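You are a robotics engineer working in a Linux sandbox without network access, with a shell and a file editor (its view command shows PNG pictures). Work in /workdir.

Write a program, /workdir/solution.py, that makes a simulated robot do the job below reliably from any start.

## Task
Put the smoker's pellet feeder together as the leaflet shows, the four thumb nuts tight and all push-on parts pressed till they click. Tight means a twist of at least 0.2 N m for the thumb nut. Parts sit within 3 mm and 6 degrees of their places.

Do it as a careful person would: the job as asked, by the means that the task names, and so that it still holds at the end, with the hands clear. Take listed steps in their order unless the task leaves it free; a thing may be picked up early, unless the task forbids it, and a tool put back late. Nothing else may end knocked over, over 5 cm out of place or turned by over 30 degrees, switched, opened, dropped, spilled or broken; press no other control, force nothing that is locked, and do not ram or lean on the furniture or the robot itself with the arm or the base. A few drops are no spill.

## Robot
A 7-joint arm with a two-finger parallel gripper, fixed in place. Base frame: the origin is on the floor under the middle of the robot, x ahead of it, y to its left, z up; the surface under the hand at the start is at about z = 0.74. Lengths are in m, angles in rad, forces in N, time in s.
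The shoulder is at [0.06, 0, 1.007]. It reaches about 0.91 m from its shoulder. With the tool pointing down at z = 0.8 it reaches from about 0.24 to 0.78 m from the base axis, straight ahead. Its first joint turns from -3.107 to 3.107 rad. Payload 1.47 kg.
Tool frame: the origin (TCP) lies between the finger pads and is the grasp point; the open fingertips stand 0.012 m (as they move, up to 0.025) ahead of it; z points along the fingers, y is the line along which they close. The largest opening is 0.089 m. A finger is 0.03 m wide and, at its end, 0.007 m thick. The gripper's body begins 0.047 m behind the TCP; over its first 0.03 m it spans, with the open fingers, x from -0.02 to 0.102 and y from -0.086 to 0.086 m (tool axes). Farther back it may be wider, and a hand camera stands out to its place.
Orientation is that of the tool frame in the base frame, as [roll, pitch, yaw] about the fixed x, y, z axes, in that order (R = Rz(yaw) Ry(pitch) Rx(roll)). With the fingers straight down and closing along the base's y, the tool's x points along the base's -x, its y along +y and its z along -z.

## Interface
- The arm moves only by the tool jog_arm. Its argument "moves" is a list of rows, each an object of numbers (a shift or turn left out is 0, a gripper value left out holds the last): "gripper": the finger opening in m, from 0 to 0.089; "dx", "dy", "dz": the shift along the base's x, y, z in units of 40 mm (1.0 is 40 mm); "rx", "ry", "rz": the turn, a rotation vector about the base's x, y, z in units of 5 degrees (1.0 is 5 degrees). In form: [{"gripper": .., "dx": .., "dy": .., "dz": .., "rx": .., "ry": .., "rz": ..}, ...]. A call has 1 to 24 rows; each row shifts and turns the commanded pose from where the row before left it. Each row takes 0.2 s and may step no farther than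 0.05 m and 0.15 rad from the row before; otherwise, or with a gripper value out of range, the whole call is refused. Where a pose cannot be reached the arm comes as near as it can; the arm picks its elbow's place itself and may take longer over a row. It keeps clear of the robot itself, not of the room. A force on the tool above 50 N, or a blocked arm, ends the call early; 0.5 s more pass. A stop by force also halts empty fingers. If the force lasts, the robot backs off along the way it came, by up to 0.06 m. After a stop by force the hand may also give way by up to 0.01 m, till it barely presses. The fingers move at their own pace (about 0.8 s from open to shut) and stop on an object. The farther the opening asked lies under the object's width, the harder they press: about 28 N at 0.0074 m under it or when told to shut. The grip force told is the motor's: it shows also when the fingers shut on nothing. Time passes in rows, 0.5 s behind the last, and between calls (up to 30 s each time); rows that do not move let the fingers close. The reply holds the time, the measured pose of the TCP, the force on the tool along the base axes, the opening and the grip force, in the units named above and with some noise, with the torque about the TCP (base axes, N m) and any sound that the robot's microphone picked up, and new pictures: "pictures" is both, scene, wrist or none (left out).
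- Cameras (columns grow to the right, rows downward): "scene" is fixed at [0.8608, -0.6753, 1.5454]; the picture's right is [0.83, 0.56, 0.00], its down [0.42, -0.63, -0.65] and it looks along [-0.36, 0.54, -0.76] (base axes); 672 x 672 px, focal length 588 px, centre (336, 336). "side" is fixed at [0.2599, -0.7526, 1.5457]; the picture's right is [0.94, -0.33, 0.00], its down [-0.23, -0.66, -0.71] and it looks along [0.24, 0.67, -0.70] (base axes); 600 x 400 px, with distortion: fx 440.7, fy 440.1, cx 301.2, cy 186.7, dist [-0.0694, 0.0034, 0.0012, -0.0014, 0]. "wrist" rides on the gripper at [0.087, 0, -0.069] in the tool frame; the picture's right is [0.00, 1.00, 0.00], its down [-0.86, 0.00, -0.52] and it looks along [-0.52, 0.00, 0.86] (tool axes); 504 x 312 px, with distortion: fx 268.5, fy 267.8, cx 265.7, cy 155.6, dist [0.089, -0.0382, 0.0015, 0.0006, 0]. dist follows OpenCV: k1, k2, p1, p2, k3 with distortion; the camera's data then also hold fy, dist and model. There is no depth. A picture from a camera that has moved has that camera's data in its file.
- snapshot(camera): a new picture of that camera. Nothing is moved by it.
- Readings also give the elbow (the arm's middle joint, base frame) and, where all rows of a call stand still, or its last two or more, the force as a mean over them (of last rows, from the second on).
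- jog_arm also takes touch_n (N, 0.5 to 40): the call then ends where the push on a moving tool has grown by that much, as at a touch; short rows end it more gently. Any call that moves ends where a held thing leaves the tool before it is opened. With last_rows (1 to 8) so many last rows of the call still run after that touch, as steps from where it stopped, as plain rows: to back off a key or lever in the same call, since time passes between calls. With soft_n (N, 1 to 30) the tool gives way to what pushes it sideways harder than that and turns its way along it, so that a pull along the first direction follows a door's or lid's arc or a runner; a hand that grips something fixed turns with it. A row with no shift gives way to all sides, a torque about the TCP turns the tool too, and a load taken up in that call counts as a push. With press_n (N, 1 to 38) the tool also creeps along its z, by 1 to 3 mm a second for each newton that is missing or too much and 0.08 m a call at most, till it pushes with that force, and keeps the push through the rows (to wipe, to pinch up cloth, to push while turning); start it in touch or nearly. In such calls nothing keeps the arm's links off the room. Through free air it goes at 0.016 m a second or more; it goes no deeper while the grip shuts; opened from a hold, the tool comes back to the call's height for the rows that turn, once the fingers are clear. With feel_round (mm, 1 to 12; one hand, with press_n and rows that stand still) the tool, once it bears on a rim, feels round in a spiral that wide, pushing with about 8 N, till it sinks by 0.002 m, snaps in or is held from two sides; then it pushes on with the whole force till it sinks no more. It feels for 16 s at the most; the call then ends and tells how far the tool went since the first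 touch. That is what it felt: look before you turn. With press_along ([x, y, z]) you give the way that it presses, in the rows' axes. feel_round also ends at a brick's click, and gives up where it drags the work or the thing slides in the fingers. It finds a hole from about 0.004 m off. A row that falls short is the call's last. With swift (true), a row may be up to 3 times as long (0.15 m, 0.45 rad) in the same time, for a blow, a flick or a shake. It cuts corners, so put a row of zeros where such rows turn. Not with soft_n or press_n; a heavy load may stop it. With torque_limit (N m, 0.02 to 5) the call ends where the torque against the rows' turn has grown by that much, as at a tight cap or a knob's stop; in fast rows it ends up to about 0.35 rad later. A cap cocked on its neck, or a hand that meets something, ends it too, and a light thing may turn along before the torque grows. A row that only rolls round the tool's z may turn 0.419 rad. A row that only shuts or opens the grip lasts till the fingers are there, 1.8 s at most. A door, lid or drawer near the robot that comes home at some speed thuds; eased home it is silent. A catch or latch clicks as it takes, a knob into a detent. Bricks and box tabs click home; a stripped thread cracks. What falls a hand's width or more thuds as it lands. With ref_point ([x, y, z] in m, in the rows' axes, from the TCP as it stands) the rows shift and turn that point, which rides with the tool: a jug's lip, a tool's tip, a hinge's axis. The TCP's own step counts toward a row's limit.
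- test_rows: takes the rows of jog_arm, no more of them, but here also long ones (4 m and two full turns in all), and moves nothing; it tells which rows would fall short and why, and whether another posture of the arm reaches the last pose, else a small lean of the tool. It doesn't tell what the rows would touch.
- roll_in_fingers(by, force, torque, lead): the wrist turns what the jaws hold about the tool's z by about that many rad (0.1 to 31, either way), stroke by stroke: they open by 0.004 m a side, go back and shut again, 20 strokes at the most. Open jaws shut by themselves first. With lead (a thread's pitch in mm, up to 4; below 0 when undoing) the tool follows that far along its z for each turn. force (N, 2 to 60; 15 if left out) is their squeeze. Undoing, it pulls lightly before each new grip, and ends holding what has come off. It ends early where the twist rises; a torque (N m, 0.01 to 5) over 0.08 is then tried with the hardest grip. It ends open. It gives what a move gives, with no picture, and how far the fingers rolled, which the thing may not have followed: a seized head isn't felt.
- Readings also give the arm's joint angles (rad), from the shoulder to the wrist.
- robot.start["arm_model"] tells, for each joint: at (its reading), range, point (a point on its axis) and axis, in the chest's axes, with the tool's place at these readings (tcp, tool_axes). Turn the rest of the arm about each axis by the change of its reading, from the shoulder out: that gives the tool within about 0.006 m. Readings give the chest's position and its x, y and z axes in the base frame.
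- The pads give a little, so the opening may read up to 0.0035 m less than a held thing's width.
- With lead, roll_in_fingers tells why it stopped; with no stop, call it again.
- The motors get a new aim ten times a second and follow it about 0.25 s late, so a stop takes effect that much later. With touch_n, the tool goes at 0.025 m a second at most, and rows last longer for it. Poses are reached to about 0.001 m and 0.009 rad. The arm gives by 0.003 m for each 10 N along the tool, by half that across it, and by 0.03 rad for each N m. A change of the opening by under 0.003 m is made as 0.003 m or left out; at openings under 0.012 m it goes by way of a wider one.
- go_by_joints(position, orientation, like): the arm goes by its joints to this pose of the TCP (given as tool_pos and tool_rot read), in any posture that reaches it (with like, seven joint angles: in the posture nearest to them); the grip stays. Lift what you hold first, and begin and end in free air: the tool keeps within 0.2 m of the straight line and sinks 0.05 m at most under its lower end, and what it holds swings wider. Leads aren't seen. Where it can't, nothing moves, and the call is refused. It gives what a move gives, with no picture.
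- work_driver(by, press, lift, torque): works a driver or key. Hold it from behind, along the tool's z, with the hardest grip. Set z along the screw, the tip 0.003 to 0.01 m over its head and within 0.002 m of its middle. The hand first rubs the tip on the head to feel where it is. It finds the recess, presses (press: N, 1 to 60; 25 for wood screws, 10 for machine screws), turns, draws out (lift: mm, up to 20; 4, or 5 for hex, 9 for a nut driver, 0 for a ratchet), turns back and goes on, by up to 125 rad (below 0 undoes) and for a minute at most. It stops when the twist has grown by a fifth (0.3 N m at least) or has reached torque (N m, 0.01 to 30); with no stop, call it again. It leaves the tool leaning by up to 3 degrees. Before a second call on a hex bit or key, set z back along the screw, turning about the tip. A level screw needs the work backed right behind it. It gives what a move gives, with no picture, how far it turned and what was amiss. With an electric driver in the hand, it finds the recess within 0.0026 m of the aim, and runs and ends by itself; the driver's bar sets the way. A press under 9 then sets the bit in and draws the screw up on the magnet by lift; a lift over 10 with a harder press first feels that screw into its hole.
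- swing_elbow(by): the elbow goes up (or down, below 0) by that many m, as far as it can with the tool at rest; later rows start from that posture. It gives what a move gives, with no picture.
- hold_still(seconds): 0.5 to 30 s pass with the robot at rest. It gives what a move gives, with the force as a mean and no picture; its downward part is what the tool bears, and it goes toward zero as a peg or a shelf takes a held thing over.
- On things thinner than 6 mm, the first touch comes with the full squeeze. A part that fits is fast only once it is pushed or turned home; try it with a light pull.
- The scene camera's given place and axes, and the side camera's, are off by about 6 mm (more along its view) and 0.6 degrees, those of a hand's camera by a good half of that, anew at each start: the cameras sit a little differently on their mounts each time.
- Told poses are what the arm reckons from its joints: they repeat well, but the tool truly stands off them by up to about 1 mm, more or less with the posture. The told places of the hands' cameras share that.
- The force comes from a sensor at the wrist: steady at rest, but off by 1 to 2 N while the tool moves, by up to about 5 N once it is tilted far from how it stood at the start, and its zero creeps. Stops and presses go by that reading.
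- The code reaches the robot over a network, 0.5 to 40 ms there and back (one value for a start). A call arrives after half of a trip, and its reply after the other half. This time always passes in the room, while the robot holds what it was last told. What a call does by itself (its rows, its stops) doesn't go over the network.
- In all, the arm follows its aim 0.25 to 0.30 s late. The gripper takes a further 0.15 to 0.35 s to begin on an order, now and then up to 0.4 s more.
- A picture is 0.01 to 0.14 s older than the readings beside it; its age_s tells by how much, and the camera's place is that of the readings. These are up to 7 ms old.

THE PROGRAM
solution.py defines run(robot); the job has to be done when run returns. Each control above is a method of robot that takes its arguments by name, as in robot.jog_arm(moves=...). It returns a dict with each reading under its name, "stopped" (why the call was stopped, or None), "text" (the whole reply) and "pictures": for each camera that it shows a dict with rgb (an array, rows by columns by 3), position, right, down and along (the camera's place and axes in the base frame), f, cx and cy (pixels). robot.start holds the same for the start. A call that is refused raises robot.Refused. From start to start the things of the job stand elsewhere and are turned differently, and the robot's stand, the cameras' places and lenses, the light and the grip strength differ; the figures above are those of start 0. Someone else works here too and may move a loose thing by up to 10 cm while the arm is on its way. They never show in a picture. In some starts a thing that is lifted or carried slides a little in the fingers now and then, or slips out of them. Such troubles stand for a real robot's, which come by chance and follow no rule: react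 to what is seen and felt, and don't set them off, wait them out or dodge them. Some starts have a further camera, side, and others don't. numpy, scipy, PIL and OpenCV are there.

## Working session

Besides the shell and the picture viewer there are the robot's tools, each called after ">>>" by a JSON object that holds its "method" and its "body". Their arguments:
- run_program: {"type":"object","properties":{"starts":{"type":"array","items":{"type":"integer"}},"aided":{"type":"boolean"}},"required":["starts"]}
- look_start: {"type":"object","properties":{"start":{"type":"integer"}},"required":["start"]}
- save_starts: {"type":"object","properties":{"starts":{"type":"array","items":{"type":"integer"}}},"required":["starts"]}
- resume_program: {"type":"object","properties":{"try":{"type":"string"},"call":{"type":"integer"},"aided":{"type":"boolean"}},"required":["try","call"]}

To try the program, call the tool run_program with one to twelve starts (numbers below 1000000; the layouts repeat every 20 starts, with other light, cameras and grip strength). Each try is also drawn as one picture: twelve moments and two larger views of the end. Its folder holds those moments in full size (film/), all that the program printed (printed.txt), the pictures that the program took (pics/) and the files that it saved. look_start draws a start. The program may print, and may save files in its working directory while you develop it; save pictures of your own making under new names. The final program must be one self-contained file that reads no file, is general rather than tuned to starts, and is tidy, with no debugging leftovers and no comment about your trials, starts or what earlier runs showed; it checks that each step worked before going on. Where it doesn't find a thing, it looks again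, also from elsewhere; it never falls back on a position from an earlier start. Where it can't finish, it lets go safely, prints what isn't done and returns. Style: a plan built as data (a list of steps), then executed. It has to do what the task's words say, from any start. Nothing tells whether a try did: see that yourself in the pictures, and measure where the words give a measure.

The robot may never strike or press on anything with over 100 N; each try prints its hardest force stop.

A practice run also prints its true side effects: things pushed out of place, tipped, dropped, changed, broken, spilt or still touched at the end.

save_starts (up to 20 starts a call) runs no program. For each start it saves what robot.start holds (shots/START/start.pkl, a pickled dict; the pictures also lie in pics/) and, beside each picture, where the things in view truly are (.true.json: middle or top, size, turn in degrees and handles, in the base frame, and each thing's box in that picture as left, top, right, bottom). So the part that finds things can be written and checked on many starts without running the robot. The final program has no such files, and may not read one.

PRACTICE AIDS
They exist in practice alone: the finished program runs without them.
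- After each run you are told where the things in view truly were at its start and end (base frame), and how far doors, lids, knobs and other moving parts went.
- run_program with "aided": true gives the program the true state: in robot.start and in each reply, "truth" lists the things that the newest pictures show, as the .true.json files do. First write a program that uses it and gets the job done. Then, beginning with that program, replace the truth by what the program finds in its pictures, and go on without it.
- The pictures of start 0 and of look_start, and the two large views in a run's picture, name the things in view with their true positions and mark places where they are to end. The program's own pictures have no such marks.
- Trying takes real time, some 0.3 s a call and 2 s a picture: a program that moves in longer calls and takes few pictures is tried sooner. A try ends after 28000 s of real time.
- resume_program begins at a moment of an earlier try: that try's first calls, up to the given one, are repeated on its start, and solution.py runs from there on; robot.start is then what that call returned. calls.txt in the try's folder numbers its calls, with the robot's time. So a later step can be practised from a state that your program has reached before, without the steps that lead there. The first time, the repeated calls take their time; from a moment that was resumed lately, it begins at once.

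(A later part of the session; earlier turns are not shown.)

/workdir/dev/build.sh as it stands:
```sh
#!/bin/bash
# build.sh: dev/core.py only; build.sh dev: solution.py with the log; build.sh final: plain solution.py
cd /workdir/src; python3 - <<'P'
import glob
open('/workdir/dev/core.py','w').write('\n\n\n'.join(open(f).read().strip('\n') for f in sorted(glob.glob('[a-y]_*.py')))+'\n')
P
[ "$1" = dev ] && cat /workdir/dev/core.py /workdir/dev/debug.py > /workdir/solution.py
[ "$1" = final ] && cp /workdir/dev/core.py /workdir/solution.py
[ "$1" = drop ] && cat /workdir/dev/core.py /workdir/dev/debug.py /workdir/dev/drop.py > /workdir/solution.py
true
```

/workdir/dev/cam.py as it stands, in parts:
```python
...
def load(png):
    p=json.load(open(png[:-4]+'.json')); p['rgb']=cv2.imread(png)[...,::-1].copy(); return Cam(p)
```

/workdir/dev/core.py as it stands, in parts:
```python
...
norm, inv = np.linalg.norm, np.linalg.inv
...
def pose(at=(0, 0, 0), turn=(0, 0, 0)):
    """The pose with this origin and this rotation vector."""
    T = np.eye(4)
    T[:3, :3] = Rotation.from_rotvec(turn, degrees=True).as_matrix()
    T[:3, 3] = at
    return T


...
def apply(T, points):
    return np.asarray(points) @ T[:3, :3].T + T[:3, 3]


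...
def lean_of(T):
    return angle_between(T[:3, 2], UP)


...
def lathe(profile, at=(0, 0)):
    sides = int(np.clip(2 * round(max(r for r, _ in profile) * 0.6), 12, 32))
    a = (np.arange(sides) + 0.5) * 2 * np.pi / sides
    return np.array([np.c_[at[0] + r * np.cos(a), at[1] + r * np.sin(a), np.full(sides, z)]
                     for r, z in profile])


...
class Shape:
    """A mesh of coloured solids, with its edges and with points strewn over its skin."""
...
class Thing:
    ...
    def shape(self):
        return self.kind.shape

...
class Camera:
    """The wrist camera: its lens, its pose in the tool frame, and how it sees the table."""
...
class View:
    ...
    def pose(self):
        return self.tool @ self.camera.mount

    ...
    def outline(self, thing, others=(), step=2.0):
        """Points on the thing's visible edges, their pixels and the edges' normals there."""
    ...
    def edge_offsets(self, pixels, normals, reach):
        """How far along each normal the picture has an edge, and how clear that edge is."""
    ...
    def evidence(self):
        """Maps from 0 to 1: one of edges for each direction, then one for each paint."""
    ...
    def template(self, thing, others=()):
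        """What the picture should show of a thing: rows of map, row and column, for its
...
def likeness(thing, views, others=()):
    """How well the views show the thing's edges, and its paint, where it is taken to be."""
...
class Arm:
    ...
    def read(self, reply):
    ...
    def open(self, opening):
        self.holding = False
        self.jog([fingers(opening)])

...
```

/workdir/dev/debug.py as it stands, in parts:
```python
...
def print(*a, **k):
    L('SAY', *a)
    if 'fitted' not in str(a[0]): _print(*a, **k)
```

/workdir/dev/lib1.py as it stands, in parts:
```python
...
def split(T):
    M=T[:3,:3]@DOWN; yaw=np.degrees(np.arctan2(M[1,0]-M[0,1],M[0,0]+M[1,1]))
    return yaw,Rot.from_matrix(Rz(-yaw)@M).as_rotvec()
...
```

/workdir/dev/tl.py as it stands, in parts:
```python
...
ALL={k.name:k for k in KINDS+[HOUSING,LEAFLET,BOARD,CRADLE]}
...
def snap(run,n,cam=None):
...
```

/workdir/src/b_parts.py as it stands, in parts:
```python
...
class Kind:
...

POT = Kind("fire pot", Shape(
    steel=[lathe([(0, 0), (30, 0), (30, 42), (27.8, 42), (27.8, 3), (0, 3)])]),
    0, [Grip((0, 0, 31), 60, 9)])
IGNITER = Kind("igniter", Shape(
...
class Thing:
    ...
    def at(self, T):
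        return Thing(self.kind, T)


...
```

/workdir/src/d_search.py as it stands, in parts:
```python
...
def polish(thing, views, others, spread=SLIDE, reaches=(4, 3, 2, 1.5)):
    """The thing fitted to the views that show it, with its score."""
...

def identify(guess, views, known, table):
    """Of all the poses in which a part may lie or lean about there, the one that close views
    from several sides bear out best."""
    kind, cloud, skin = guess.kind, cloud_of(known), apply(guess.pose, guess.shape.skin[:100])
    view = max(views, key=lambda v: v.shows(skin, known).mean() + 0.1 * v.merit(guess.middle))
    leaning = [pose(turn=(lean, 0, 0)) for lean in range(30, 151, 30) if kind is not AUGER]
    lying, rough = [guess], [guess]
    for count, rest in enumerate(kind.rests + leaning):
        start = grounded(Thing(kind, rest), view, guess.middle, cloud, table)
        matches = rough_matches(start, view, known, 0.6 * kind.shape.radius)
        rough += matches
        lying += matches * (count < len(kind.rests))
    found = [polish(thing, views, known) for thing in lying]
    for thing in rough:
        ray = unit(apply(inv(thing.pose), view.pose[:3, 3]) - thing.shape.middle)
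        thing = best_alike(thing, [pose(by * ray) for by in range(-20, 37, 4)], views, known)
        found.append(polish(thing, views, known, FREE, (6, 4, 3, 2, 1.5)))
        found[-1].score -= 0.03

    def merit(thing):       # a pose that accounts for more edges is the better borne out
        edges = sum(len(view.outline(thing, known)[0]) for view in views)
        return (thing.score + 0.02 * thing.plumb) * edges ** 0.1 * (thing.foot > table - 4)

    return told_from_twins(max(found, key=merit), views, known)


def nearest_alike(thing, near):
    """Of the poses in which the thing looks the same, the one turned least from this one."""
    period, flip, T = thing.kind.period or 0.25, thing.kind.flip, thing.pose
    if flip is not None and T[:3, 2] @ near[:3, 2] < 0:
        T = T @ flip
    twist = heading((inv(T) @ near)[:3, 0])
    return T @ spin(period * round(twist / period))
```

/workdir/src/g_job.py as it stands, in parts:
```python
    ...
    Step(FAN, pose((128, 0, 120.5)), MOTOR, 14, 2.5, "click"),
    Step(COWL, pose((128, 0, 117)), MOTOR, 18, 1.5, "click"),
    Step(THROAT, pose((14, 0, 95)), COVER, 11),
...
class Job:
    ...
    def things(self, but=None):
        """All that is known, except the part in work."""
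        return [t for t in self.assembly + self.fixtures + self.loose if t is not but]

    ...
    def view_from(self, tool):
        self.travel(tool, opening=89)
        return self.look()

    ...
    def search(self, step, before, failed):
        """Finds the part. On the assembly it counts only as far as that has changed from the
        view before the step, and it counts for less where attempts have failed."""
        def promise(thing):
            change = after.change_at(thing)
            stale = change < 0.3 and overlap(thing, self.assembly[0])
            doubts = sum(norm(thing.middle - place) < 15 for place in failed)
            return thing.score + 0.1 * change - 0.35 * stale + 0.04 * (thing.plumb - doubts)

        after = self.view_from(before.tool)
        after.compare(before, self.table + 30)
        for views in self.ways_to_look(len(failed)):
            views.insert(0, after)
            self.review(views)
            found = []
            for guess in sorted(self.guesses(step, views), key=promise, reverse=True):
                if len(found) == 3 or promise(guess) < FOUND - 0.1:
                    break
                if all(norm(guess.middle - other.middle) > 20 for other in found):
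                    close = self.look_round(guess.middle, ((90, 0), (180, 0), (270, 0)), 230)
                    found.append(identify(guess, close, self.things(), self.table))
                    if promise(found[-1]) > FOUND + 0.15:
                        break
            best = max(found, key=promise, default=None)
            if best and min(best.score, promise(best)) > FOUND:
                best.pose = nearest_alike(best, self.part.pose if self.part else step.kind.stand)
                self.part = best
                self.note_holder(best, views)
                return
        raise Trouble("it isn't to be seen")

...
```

```bash
cd /workdir && W=150 dev/lg 028_start63 826 895
```

```text
 #535 1182.3 [845.7 -264. 773.2] y179.3 l44.6 F [-0.4,0.0,0.1] Mz -0.02 w54.0 g28 j2.3,-1.5,-2.1 
 look 119 call 536
 took fan cowl [845.8 -264.1 739.5] y14.4 t0.0 s0.70 hold [-23.57 0.24 24.1 ]
 feel [0. 0. 30.] 13
 #537 1184.5 [846.4 -263.2 803.9] y179.3 l44.6 F [-0.5,0.4,-0.4] Mz -0.06 w54.0 g27 j2.3,-1.5,-2.0 
 #538 1188.2 [573.8 -126.3 967.9] y195.1 l44.1 F [-0.4,0.2,-0.4] Mz -0.06 w54.0 g28 j1.2,-1.0,-1.5 
 look 120 call 539
 SLIDE [0.14 -0. -1.14] [-0.14 0. 0.14]
 seat [571.05 -125.93 857.14] housing [571.9 2.13 740.14] -89.43
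 #540 1191.8 [571.9 -125.5 916.9] y195.1 l44.2 F [-0.5,0.4,-0.1] Mz -0.07 w54.0 g28 j1.3,-0.9,-1.7 
 look 121 call 541
 seat [571.02 -126.32 857.14] housing [571.91 1.8 740.14] -89.43
 #542 1195.1 [572.2 -126.5 913.8] y195.1 l44.2 F [-0.4,0.5,-0.4] Mz -0.08 w54.0 g28 j1.3,-0.9,-1.7 
 #543 1196.0 [572.2 -126.5 913.8] y195.1 l44.2 F [-0.5,0.7,-0.4] Mz -0.1 w54.0 g27 j1.3,-0.9,-1.7 
 #544 1197.1 [571.9 -125.7 912.5] y195.1 l44.2 F [-0.5,0.3,-0.2] Mz -0.06 w54.0 g28 j1.3,-0.9,-1.7 
 #545 1198.3 [572. -125.7 912.6] y195.1 l44.2 F [-0.6,0.2,-0.5] Mz -0.05 w54.0 g27 j1.3,-0.9,-1.7 
 #546 1199.4 [572.2 -126.9 911.5] y195.1 l44.2 F [-0.5,0.1,-0.2] Mz -0.03 w54.0 g28 j1.3,-0.9,-1.7 
 gap 21.6 off [0.35 -0.63]
 feel [-0.35 0.09 -25.67] 3
 #547 1203.0 [571.9 -126.8 894. ] y195.1 l44.2 F [-0.3,0.1,0.5] Mz -0.05 w54.0 g28 j1.3,-0.9,-1.8 S15 touch was asked; the commanded pose now lies on 
 gap 4.1 off [0.05 -0.53]
 gap 4.1 off [0.05 -0.53]
 feel [-0.92 0.23 -11.67] 8
 #548 1204.4 [571.8 -126.6 893.9] y195.0 l44.1 F [-1.2,0.0,1.3] Mz -0.05 w54.0 g28 j1.3,-0.9,-1.8 S5 touch was asked; the commanded pose now lies on t
 gap 4.0 off [-0.08 -0.34]
 feel_round
 #549 1221.5 [572.6 -127.5 893.3] y192.3 l44.1 F [-3.5,1.7,6.4] Mz -0.05 w54.0 g28 j1.3,-0.9,-1.8 {'the tool went since the first touch': [0.0007,-0.0
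 feel [-0. -0. -8.] 3
 #550 1222.4 [572.6 -127.3 893.6] y192.7 l44.0 F [-1.8,1.5,1.8] Mz -0.05 w54.0 g28 j1.3,-0.9,-1.8 S2 touch was asked; the commanded pose now lies on t
 gap 3.7 off [0.63 -0.91]
 gap 3.7 off [0.63 -0.91]
 feel [-0.92 0.23 -11.27] 8
 #551 1224.0 [572.5 -127.5 893.6] y193.3 l44.0 F [-1.6,2.0,1.7] Mz -0.01 w54.0 g28 j1.3,-0.9,-1.8 S5 touch was asked; the commanded pose now lies on t
 gap 3.7 off [0.52 -1.07]
 #552 1225.3 [571.6 -128.4 915.1] y195.0 l44.4 F [-0.7,0.1,-0.3] Mz -0.05 w54.0 g27 j1.3,-0.9,-1.7 
 #553 1226.2 [571.6 -128.3 915. ] y195.0 l44.4 F [-0.7,0.2,-0.1] Mz -0.06 w54.0 g28 j1.3,-0.9,-1.7 
 look 122 call 554
 seat [571.17 -126.45 857.14] housing [572.5 1.72 740.14] -89.53
 #555 1229.3 [571.9 -125.5 911.3] y194.8 l44.4 F [-0.6,0.0,-0.4] Mz -0.04 w54.0 g27 j1.3,-0.9,-1.7 
 #556 1230.5 [572.3 -126.6 912.3] y194.8 l44.4 F [-0.5,0.0,0.0] Mz -0.03 w54.0 g27 j1.3,-0.9,-1.7 
 #557 1231.6 [572.3 -126.5 912.2] y194.8 l44.4 F [-0.3,0.2,0.0] Mz -0.04 w54.0 g28 j1.3,-0.9,-1.7 
 gap 22.3 off [0.45 -0.13]
 feel [-0.35 0.09 -26.36] 3
 #558 1234.6 [571.9 -126.2 895.3] y194.8 l44.4 F [-0.7,-1.0,0.2] Mz -0.03 w54.0 g28 j1.3,-0.9,-1.8 S13 touch was asked; the commanded pose now lies on
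 gap 5.4 off [0.05 0.17]
 gap 5.4 off [0.05 0.17]
 feel [-0.92 0.23 -12.96] 8
 #559 1236.5 [571.9 -126.1 893.5] y195.0 l44.5 F [-1.2,-0.3,1.4] Mz -0.05 w54.0 g28 j1.3,-0.9,-1.8 S7 touch was asked; the commanded pose now lies on 
 gap 3.6 off [0.11 0.14]
 feel_round
 #560 1244.8 [570.9 -127.3 893.8] y195.6 l45.4 F [0.9,1.4,1.0] Mz -0.08 w54.0 g28 j1.3,-0.9,-1.8 S4: it sank and bears again,or is held from two sides
 feel [-0. -0. -8.] 3
 #561 1245.9 [570.9 -127.4 893.8] y195.6 l45.6 F [0.1,0.8,1.4] Mz -0.05 w54.0 g28 j1.3,-0.9,-1.8 S3 touch was asked; the commanded pose now lies on th
 gap 3.9 off [-0.31 -0.79]
 gap 3.9 off [-0.31 -0.79]
 feel [-0.92 0.23 -11.46] 8
 #562 1247.5 [570.9 -127.3 893.8] y195.6 l45.6 F [0.1,0.5,1.5] Mz -0.04 w54.0 g27 j1.3,-0.9,-1.8 S5 touch was asked; the commanded pose now lies on th
 gap 3.9 off [-0.29 -0.74]
 #563 1248.8 [571.4 -126.4 914.4] y194.9 l44.3 F [-0.5,0.2,-0.3] Mz -0.05 w54.0 g28 j1.3,-0.9,-1.7 
 look 123 call 564
 seat [571.25 -126.45 857.14] housing [572.46 1.82 740.14] -89.44
 #565 1251.8 [571.4 -126.4 911.2] y194.9 l44.3 F [-0.2,0.1,-0.2] Mz -0.03 w54.0 g28 j1.3,-0.9,-1.7 
 #566 1253.0 [571.5 -126.5 912. ] y194.8 l44.3 F [-0.8,0.4,-0.2] Mz -0.08 w54.0 g28 j1.3,-0.9,-1.7 
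 #567 1254.1 [572.5 -126.2 912.4] y194.8 l44.3 F [-0.9,0.2,-0.2] Mz -0.07 w54.0 g28 j1.3,-0.9,-1.7 
 #568 1255.2 [572.5 -126.1 912.3] y194.9 l44.3 F [-0.7,0.1,-0.2] Mz -0.05 w54.0 g27 j1.3,-0.9,-1.7 
 gap 22.4 off [0.56 0.07]
 feel [-0.35 0.09 -26.47] 3
 #569 1258.7 [572.1 -126.2 893.2] y194.9 l44.3 F [-0.6,0.2,0.5] Mz -0.06 w54.0 g27 j1.3,-0.9,-1.8 S15 touch was asked; the commanded pose now lies on 
 gap 3.3 off [0.16 -0.05]
 feel [-2.54 0.63 -18.9 ] 22
```

```bash
cd /workdir && python3 - <<'E'
import glob,re,collections
D=collections.defaultdict(list)
for f in sorted(glob.glob('runs/02[028]_start*/log.txt')):
    L=open(f).read().split('\n'); step=None
    for i,l in enumerate(L):
        if l.startswith('STEP'): step=l.split(' cpu')[0].split()[-1]
        if re.match(r'   feel \[.*\] 3$',l) and L[i-1].startswith(' gap'):
            for m in L[i+1:i+4]:
                if m.startswith(' gap'): D[step].append(float(m.split()[1])); break
for k,v in D.items(): print(k,' '.join('%.1f'%x for x in sorted(v)))
E
ls /tmp/id | wc -l
```

```text
pot 0.1 0.4 0.4 0.4 0.5 0.5 0.6 0.6 0.6 0.6 0.6 0.7 0.7 0.7 0.7 0.7 0.7 0.7 0.8 0.8 0.8 0.8 0.8 0.8 0.9 0.9 0.9 0.9 0.9 1.0 1.0 1.1 1.1 1.3 1.5
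igniter 0.8 0.8 0.8 1.1 1.1 1.1 1.2 1.2 1.2 1.2 1.3 1.3 1.3 1.4 1.4 1.4 1.4 1.4 1.5 1.5 1.5 1.5 1.5 1.6 1.6 1.6 1.7 2.9 27.4 27.5 27.7 28.3
grate -1.2 -1.1 -1.1 -1.1 -1.0 -1.0 -0.9 -0.9 -0.8 -0.8 -0.7 -0.7 -0.6 -0.6 -0.6 -0.6 -0.5 -0.5 -0.5 -0.4 -0.4 -0.4 -0.4 -0.4 -0.4 -0.3 -0.3 -0.3 -0.2 -0.2 -0.2 -0.2 0.6 1.7 5.8 36.9
auger -0.1 0.0 0.0 0.1 0.1 0.2 0.2 0.2 0.3 0.3 0.3 0.3 0.3 0.3 0.4 0.4 0.4 0.4 0.4 0.4 0.5 0.5 0.5 0.5 0.5 0.6 0.6 0.6 0.6 0.7 0.8 0.8 0.8 0.8 1.0
cap -0.8 -0.0 0.4 0.4 0.5 0.5 0.6 0.6 0.6 0.6 0.6 0.6 0.6 0.7 0.7 0.8 0.8 0.8 0.8 0.9 0.9 0.9 0.9 0.9 0.9 1.0 1.0 1.0 1.1 1.2 1.2 1.5 1.5 6.9
cover 0.6 0.6 0.6 0.7 0.8 0.8 0.8 0.8 0.8 0.9 0.9 0.9 0.9 0.9 0.9 1.0 1.0 1.0 1.0 1.1 1.1 1.1 1.1 1.1 1.2 1.2 1.2 1.2 1.3 1.3 1.5 15.9 16.5
nut 6.5 6.5 6.5 6.5 6.6 6.6 6.6 6.7 6.7 6.7 6.7 6.7 6.8 6.8 6.8 6.8 6.8 6.8 6.8 6.8 6.8 6.8 6.9 6.9 6.9 6.9 6.9 6.9 6.9 6.9 6.9 6.9 6.9 7.0 7.0 7.0 7.0 7.0 7.0 7.0 7.0 7.0 7.0 7.0 7.1 7.1 7.1 7.1 7.1 7.1 7.1 7.1 7.2 7.2 7.2 7.2 7.2 7.2 7.2 7.2 7.2 7.2 7.3 7.3 7.3 7.3 7.3 7.3 7.3 7.3 7.3 7.4 7.4 7.4 7.4 7.4 7.4 7.4 7.4 7.4 7.4 7.5 7.5 7.5 7.5 7.5 7.5 7.5 7.5 7.5 7.5 7.5 7.6 7.6 7.6 7.6 7.7 7.7 7.8 11.4 11.5 11.7 11.9 11.9 12.0 12.2 12.2 12.3 12.3 12.4 12.4 12.4 12.5 12.6 12.7 12.7 12.7 12.8 12.8 12.8 12.8 12.9 12.9 12.9 13.0 13.2 13.3 13.3 13.6 13.9 14.0 29.0
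motor -0.1 -0.1 -0.0 0.0 0.1 0.1 0.1 0.1 0.1 0.1 0.1 0.2 0.2 0.2 0.2 0.2 0.3 0.3 0.3 0.3 0.3 0.4 0.5 0.5 0.6 0.6 0.7 16.2 16.3 16.5 16.8 16.9 16.9 17.1 17.1 17.4
clip 0.6 0.9 1.1 1.1 1.2 1.2 1.2 1.3 1.4 1.4 1.4 1.4 1.4 1.4 1.5 1.5 1.5 1.5 1.5 1.6 1.6 1.6 1.6 1.6 1.7 1.7 1.8 1.8 1.9 1.9 2.0
fan 1.8 2.1 2.4 2.4 2.5 2.5 2.5 2.5 2.6 2.6 2.7 2.7 2.7 2.7 2.7 2.7 2.7 2.8 2.9 2.9 3.1 3.3 7.5 12.2 12.3 12.5 12.5 12.5 12.5 12.6 12.6 12.6 12.7 13.0
cowl 1.1 1.2 1.2 1.2 1.2 1.2 1.2 1.3 1.3 1.3 1.3 1.3 1.4 1.5 1.5 1.5 1.6 1.7 1.7 1.8 1.8 1.8 1.9 1.9 1.9 2.1 2.3 2.3 2.4 2.6 3.3 3.6 4.1 5.4
throat -0.7 -0.2 0.2 0.3 0.4 0.4 0.4 0.4 0.4 0.4 0.4 0.5 0.5 0.5 0.5 0.5 0.5 0.6 0.7 0.7 0.7 0.7 0.7 0.8 0.8 0.8 0.8 0.8 0.9 1.0 1.1 1.1 1.4 2.2
guard -4.0 -0.0 -0.0 0.1 0.1 0.2 0.2 0.3 0.3 0.4 0.4 0.4 0.4 0.5 0.6 0.6 0.6 0.6 0.6 0.6 0.7 0.7 0.7 0.7 0.7 0.8 0.8 0.8 0.9 1.0 1.0 1.2 2.2 18.2
145
```

```bash
cd /workdir && sed -i 's/Step(COWL, pose((128, 0, 117)), MOTOR, 18, 1.5, "click")/Step(COWL, pose((128, 0, 117)), MOTOR, 18, 3, "click")/' src/g_job.py && cat > dev/t35.py <<'E'
from tl import *
import sys,os
k=int(sys.argv[1])
for i,f in enumerate(sorted(glob.glob('/tmp/id/???.pkl'))):
    if i%2!=k or os.path.exists(f+'.f'): continue
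    d=pickle.load(open(f,'rb')); cam=Camera.__new__(Camera); vars(cam).update(d['cam'])
    S=[snap(d['R'],n,cam) for n in d['ns']]; V=[s.view for s in S]; known=S[0].things; kind=ALL[d['name']]
    F=[]
    for T,sc in d['cands']:
        t=Thing(kind,T,sc); e,p=likeness(t,V,known); o=[];c=[];ev=[]
        for v in V:
            _,px,nm=v.outline(t,known)
            if len(px):
                a,b=v.edge_offsets(px,nm,2); o.append(a); c.append(b)
                ev.append(v.evidence()[tuple(v.template(t,known)[0].T)])
        F.append(dict(score=sc,e=e,p=p,plumb=t.plumb,lean=lean_of(T),axis=T[:3,2],mid=t.middle,ok=t.foot>S[0].table-4,o=np.concatenate(o or [[]]),c=np.concatenate(c or [[]]),ev=np.concatenate(ev or [[]])))
    tr=[x for s in S for x in (s.d['truth'] or []) if x['name']==kind.name]
    pickle.dump(dict(R=d['R'],ns=d['ns'],name=d['name'],F=F,truth=tr),open(f+'.f','wb'))
E
sleep 420; ls /tmp/id | wc -l
```

```text
190
```

```bash
cd /workdir && sleep 45; ls /tmp/id | wc -l; (T=520 dev/r t35.py 0 > /tmp/c3.txt 2>&1 &) ; T=520 dev/r t35.py 1; sleep 10; cat /tmp/c3.txt; ls /tmp/id/*.f | wc -l
```

```text
230
230
```

```bash
cd /workdir && cat > dev/t36.py <<'E'
from tl import *
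import sys
C=[pickle.load(open(f,'rb')) for f in sorted(glob.glob('/tmp/id/*.f'))]
for i,c in enumerate(C): c['i']=i
def cur(f): return (f['score']+0.02*f['plumb'])*len(f['o'])**0.1*f['ok']
def hits(f,w): return f['c']*np.exp(-0.5*(f['o']/w)**2)
def mk(w,base,pw=0.35):
    def m(f):
        free=f['score']<f['e']**.65*f['p']**.35-0.02
        return (hits(f,w).sum()-base*len(f['o']))*f['p']**pw*(0.95 if free else 1)*(1.03 if f['plumb'] else 1)*f['ok']
    return m
def mk2(w,ex):
    def m(f):
        if not len(f['o']): return 0
        free=f['score']<f['e']**.65*f['p']**.35-0.02
        return (hits(f,w).mean()**.65*f['p']**.35-0.03*free+0.02*f['plumb'])*len(f['o'])**ex*f['ok']
    return m
def right(c,f):
    base=90 if c['name']=='auger' else 0
    for t in c['truth']:
        lean=f['lean'] if not base else abs(f['lean']-90)
        tl=t['tilt']
        if c['name']=='auger': good=True
        elif c['name']=='bearing cap': good=min(abs(lean-tl),abs(180-lean-tl))<15
        else: good=abs(lean-tl)<15
        if good and norm(np.array(t['centre'])*1e3-f['mid'])<max(8,0.35*ALL[c['name']].shape.radius): return True
    return False
U=[c for c in C if any(right(c,f) for f in c['F'])]
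print(len(C),len(U))
if __name__=='__main__':
  for name,m in [('cur',cur)]+[('sum w%.1f b%.1f'%(w,b),mk(w,b)) for w in (0.5,0.8) for b in (0.1,0.2,0.3,0.4)]+[('mean w%.1f e%.2f'%(w,e),mk2(w,e)) for w in (0.5,0.8,1.2) for e in (0.1,0.15,0.2,0.3)]:
    bad=[c for c in U if not right(c,max(c['F'],key=m))]
    print(name,len(bad),' '.join('%d%s'%(c['i'],c['name'].split()[-1]) for c in bad))
    for c in C[-3:]:
        F=sorted(c['F'],key=m,reverse=True); a=F[0]; b=next(f for f in F if f['axis']@a['axis']<0.7)
        print('      ',a['axis'].round(0),'%.2f'%(m(a)/m(b)),end='')
    print()
E
dev/r t36.py
```

```text
230 203
cur 7 78grate 114guard 147cover 151grate 152grate 153grate 163guard
       [0. 0. 1.] 1.06       [-0.  1. -0.] 1.00       [ 0. -1.  0.] 1.00
sum w0.5 b0.1 6 78grate 114guard 147cover 152grate 153grate 163guard
       [0. 0. 1.] 1.63       [-0.  1. -0.] 1.11       [-0.  1. -0.] 1.06
sum w0.5 b0.2 6 78grate 114guard 147cover 152grate 153grate 163guard
       [0. 0. 1.] 1.59       [-0.  1. -0.] 1.09       [-0.  1. -0.] 1.04
sum w0.5 b0.3 10 78grate 114guard 141cover 143cover 144cover 147cover 149cover 151grate 152grate 153grate
       [0. 0. 1.] 1.55       [-0.  1. -0.] 1.07       [-0.  1. -0.] 1.01
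sum w0.5 b0.4 12 46throat 78grate 114guard 141cover 142cover 143cover 144cover 147cover 149cover 151grate 152grate 153grate
       [0. 0. 1.] 1.48       [-0.  1. -0.] 1.03       [ 0. -1.  0.] 1.04
sum w0.8 b0.1 5 78grate 114guard 152grate 153grate 163guard
       [0. 0. 1.] 1.70       [-0.  1. -0.] 1.14       [-0.  1. -0.] 1.13
sum w0.8 b0.2 6 78grate 114guard 147cover 152grate 153grate 163guard
       [0. 0. 1.] 1.68       [-0.  1. -0.] 1.15       [-0.  1. -0.] 1.12
sum w0.8 b0.3 6 78grate 114guard 147cover 152grate 153grate 163guard
       [0. 0. 1.] 1.66       [-0.  1. -0.] 1.15       [-0.  1. -0.] 1.12
sum w0.8 b0.4 12 78grate 114guard 141cover 142cover 143cover 144cover 147cover 149cover 151grate 152grate 153grate 163guard
       [0. 0. 1.] 1.62       [-0.  1. -0.] 1.16       [-0.  1. -0.] 1.11
mean w0.5 e0.10 10 75pot 78grate 85pot 114guard 116pot 147cover 150pot 152grate 153grate 163guard
       [0. 0. 1.] 1.01       [-0.  1. -0.] 1.01       [ 0. -1.  0.] 1.01
mean w0.5 e0.15 6 78grate 114guard 147cover 152grate 153grate 163guard
       [0. 0. 1.] 1.04       [-0.  1. -0.] 1.01       [ 0. -1.  0.] 1.01
mean w0.5 e0.20 6 78grate 114guard 147cover 152grate 153grate 163guard
       [0. 0. 1.] 1.07       [-0.  1. -0.] 1.02       [-0.  1. -0.] 1.00
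mean w0.5 e0.30 6 78grate 114guard 147cover 152grate 153grate 163guard
       [0. 0. 1.] 1.14       [-0.  1. -0.] 1.03       [-0.  1. -0.] 1.01
mean w0.8 e0.10 6 78grate 114guard 147cover 152grate 153grate 163guard
       [0. 0. 1.] 1.04       [-0.  1. -0.] 1.02       [-0.  1. -0.] 1.01
mean w0.8 e0.15 6 78grate 114guard 147cover 152grate 153grate 163guard
       [0. 0. 1.] 1.07       [-0.  1. -0.] 1.02       [-0.  1. -0.] 1.01
mean w0.8 e0.20 6 78grate 114guard 147cover 152grate 153grate 163guard
       [0. 0. 1.] 1.10       [-0.  1. -0.] 1.03       [-0.  1. -0.] 1.02
mean w0.8 e0.30 5 78grate 114guard 152grate 153grate 163guard
       [0. 0. 1.] 1.16       [-0.  1. -0.] 1.04       [-0.  1. -0.] 1.03
mean w1.2 e0.10 7 78grate 114guard 147cover 151grate 152grate 153grate 163guard
       [0. 0. 1.] 1.07       [-0.  1. -0.] 1.01       [ 0. -1.  0.] 1.01
mean w1.2 e0.15 6 78grate 114guard 151grate 152grate 153grate 163guard
       [0. 0. 1.] 1.10       [-0.  1. -0.] 1.02       [ 0. -1.  0.] 1.00
mean w1.2 e0.20 6 78grate 114guard 151grate 152grate 153grate 163guard
       [0. 0. 1.] 1.13       [-0.  1. -0.] 1.02       [-0.  1. -0.] 1.01
mean w1.2 e0.30 6 78grate 114guard 151grate 152grate 153grate 163guard
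       [0. 0. 1.] 1.20       [-0.  1. -0.] 1.04       [-0.  1. -0.] 1.02
```

```bash
cd /workdir && cat > dev/t37.py <<'E'
from t36 import *
for b in (0.02,0.04,0.05,0.06,0.08):
    m=lambda f:(f['score']+b*f['plumb'])*len(f['o'])**0.1*f['ok']
    bad=[c for c in U if not right(c,max(c['F'],key=m))]
    print(b,len(bad),' '.join('%d%s'%(c['i'],c['name'].split()[-1]) for c in bad))
# margins
out=[]
for c in U:
    r=[f for f in c['F'] if right(c,f)]; w=[f for f in c['F'] if not right(c,f)]
    a=max(r,key=cur); w=[f for f in w if f['axis']@a['axis']<0.8]
    if w:
        b=max(w,key=cur); out.append((cur(a)/max(cur(b),1e-3),c['i'],c['name'],c['R'],'right lean %.0f s%.2f'%(a['lean'],a['score']),'rival lean %.0f s%.2f'%(b['lean'],b['score'])))
for o in sorted(out)[:45]: print('%.2f'%o[0],*o[1:])
E
dev/r t37.py
```

```text
230 203
0.02 7 78grate 114guard 147cover 151grate 152grate 153grate 163guard
0.04 7 78grate 114guard 147cover 151grate 152grate 153grate 163guard
0.05 7 78grate 114guard 147cover 151grate 152grate 153grate 163guard
0.06 8 78grate 114guard 147cover 151grate 152grate 153grate 163guard 166cap
0.08 12 27clip 78grate 100cap 114guard 147cover 149cover 151grate 152grate 153grate 163guard 166cap 203clip
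0.00 78 burn grate 022_start44 right lean 120 s0.32 rival lean 112 s0.65
0.64 152 burn grate 022_start49 right lean 112 s0.37 rival lean 99 s0.58
0.97 147 trough cover 022_start48 right lean 34 s0.45 rival lean 124 s0.47
1.01 149 trough cover 022_start48 right lean 36 s0.49 rival lean 149 s0.50
1.01 85 fire pot 022_start45 right lean 0 s0.75 rival lean 180 s0.81
1.02 116 fire pot 022_start47 right lean 0 s0.73 rival lean 180 s0.78
1.03 41 fire pot 022_start42 right lean 0 s0.68 rival lean 180 s0.72
1.04 75 fire pot 022_start44 right lean 0 s0.76 rival lean 180 s0.80
1.04 166 bearing cap 022_start50 right lean 90 s0.80 rival lean 0 s0.75
1.04 1 fire pot 022_start40 right lean 0 s0.68 rival lean 180 s0.71
1.04 150 fire pot 022_start49 right lean 0 s0.74 rival lean 180 s0.77
1.05 167 bearing cap 022_start50 right lean 0 s0.78 rival lean 90 s0.77
1.06 107 bearing cap 022_start46 right lean 0 s0.86 rival lean 90 s0.83
1.06 100 bearing cap 022_start45 right lean 90 s0.78 rival lean 0 s0.71
1.07 49 bearing cap 022_start43 right lean 0 s0.81 rival lean 90 s0.78
1.07 170 bearing cap 022_start50 right lean 0 s0.85 rival lean 90 s0.82
1.07 119 bearing cap 022_start47 right lean 0 s0.80 rival lean 90 s0.77
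1.07 171 bearing cap 022_start50 right lean 0 s0.85 rival lean 90 s0.81
1.07 102 bearing cap 022_start45 right lean 0 s0.77 rival lean 90 s0.74
1.07 27 coupling clip 022_start41 right lean 180 s0.72 rival lean 90 s0.69
1.07 169 bearing cap 022_start50 right lean 0 s0.84 rival lean 90 s0.80
1.07 2 bearing cap 022_start40 right lean 0 s0.79 rival lean 90 s0.76
1.07 174 bearing cap 022_start50 right lean 0 s0.85 rival lean 90 s0.81
1.08 203 coupling clip 025_start43 right lean 118 s0.73 rival lean 3 s0.67
1.08 173 bearing cap 022_start50 right lean 0 s0.85 rival lean 90 s0.81
1.08 168 bearing cap 022_start50 right lean 0 s0.84 rival lean 90 s0.81
1.08 172 bearing cap 022_start50 right lean 0 s0.85 rival lean 90 s0.81
1.09 9 bearing cap 022_start40 right lean 0 s0.85 rival lean 90 s0.80
1.09 99 bearing cap 022_start45 right lean 90 s0.79 rival lean 0 s0.70
1.09 11 bearing cap 022_start40 right lean 0 s0.85 rival lean 90 s0.80
1.09 101 bearing cap 022_start45 right lean 90 s0.79 rival lean 0 s0.70
1.09 3 bearing cap 022_start40 right lean 0 s0.83 rival lean 90 s0.79
1.09 6 bearing cap 022_start40 right lean 0 s0.84 rival lean 90 s0.79
1.10 5 bearing cap 022_start40 right lean 0 s0.84 rival lean 90 s0.80
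1.10 4 bearing cap 022_start40 right lean 0 s0.84 rival lean 90 s0.79
1.10 7 bearing cap 022_start40 right lean 0 s0.85 rival lean 90 s0.80
1.10 8 bearing cap 022_start40 right lean 0 s0.85 rival lean 90 s0.80
1.11 191 coupling clip 022_start51 right lean 0 s0.70 rival lean 99 s0.65
1.12 141 trough cover 022_start48 right lean 36 s0.48 rival lean 171 s0.45
1.13 31 coupling clip 022_start41 right lean 119 s0.72 rival lean 47 s0.66
1.13 71 fan cowl 022_start43 right lean 0 s0.80 rival lean 180 s0.73
1.13 69 fan cowl 022_start43 right lean 0 s0.79 rival lean 180 s0.73
1.13 74 fan cowl 022_start43 right lean 0 s0.79 rival lean 180 s0.72
1.13 29 coupling clip 022_start41 right lean 119 s0.71 rival lean 26 s0.65
1.13 70 fan cowl 022_start43 right lean 0 s0.80 rival lean 180 s0.73
```

```bash
cd /workdir && python3 - <<'E'
p='src/b_parts.py'; s=open(p).read()
old='''POT = Kind("fire pot", Shape(
    steel=[lathe([(0, 0), (30, 0), (30, 42), (27.8, 42), (27.8, 3), (0, 3)])]),
'''
new='''POT = Kind("fire pot", Shape(steel=[
    lathe([(0, 0), (30, 0), (30, 42), (27.8, 42), (27.8, 6), (26.7, 4.1), (24.8, 3), (0, 3)])]),
'''
assert old in s; open(p,'w').write(s.replace(old,new))
p='src/d_search.py'; s=open(p).read()
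old='''def identify(guess, views, known, table):
    """Of all the poses in which a part may lie or lean about there, the one that close views
    from several sides bear out best."""
'''
new='''def identify(guess, views, known, table, last):
    """Of all the poses in which a part may lie or lean about there, the one that close views
    from several sides bear out best. In doubt it stands upright, or as in its last pose."""
'''
assert old in s; s=s.replace(old,new)
old='''        return (thing.score + 0.02 * thing.plumb) * edges ** 0.1 * (thing.foot > table - 4)
'''
new='''        favour = 0.02 * thing.plumb + 0.02 * (thing.pose[:3, 2] @ last[:3, 2] > 0.8)
        return (thing.score + favour) * edges ** 0.1 * (thing.foot > table - 4)
'''
assert old in s; s=s.replace(old,new); open(p,'w').write(s)
p='src/g_job.py'; s=open(p).read()
old='''        after = self.view_from(before.tool)
        after.compare'''
new='''        last = self.part.pose if self.part else step.kind.stand
        after = self.view_from(before.tool)
        after.compare'''
assert old in s; s=s.replace(old,new)
s=s.replace('identify(guess, close, self.things(), self.table))','identify(guess, close, self.things(), self.table, last))')
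s=s.replace('nearest_alike(best, self.part.pose if self.part else step.kind.stand)','nearest_alike(best, last)')
open(p,'w').write(s)
E
dev/build.sh; cat > dev/t38.py <<'E'
from tl import *
for f in sorted(glob.glob('/tmp/id/???.pkl')):
    d=pickle.load(open(f,'rb'))
    if d['name']!='fire pot': continue
    cam=Camera.__new__(Camera); vars(cam).update(d['cam'])
    S=[snap(d['R'],n,cam) for n in d['ns']]; V=[s.view for s in S]; known=S[0].things
    t=Thing(POT,d['res']); out=''
    for T in (t.pose,t.pose@pose((0,0,42),(180,0,0))):
        u=polish(t.at(T),V,known); n=sum(len(v.outline(u,known)[0]) for v in V)
        out+=' | lean %.0f s%.2f n%d merit %.2f'%(lean_of(u.pose),u.score,n,(u.score+0.04*u.plumb)*n**.1)
    tr=[x for s in S for x in (s.d['truth'] or []) if x['name']==POT.name]
    print(d['R'],out,tr[:1] and (np.array(tr[0]['centre'])*1e3-apply(u.pose,(0,0,21)),tr[0]['tilt']))
E
dev/r t38.py
```

```text
022_start40  | lean 90 s0.67 n578 merit 1.27 | lean 90 s0.60 n504 merit 1.13 (array([-0.59, -0.35, -0.15]), 90)
022_start40  | lean 0 s0.70 n827 merit 1.46 | lean 180 s0.71 n525 merit 1.32 (array([-0.87, -0.01, -0.3 ]), 0)
022_start42  | lean 90 s0.72 n553 merit 1.35 | lean 90 s0.67 n477 merit 1.24 (array([-0.55, -0.41,  1.  ]), 90)
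022_start42  | lean 0 s0.72 n805 merit 1.47 | lean 180 s0.72 n509 merit 1.33 (array([ 0.15, -0.23,  0.83]), 0)
022_start44  | lean 0 s0.79 n769 merit 1.61 | lean 180 s0.80 n487 merit 1.48 (array([ 0.3 ,  0.42, -0.09]), 0)
022_start45  | lean 0 s0.77 n681 merit 1.56 | lean 180 s0.80 n429 merit 1.46 (array([-0.14, -0.55,  0.19]), 0)
022_start47  | lean 0 s0.76 n730 merit 1.55 | lean 180 s0.77 n461 merit 1.43 (array([-0.26,  0.77,  1.1 ]), 0)
022_start49  | lean 0 s0.77 n818 merit 1.59 | lean 180 s0.77 n514 merit 1.44 (array([-0.31, -0.1 , -0.48]), 0)
028_start66  | lean 0 s0.71 n684 merit 1.43 | lean 180 s0.71 n431 merit 1.30 []
028_start67  | lean 0 s0.77 n832 merit 1.59 | lean 180 s0.77 n528 merit 1.45 []
028_start64  | lean 0 s0.78 n821 merit 1.61 | lean 180 s0.77 n525 merit 1.43 []
028_start64  | lean 90 s0.71 n647 merit 1.35 | lean 90 s0.72 n575 merit 1.36 []
028_start64  | lean 90 s0.72 n576 merit 1.35 | lean 90 s0.68 n648 merit 1.30 []
```

```bash
cd /workdir && dev/build.sh dev && awk 'length>100' dev/core.py; cp -r src /tmp/src_029
```

```text
(no output)
```

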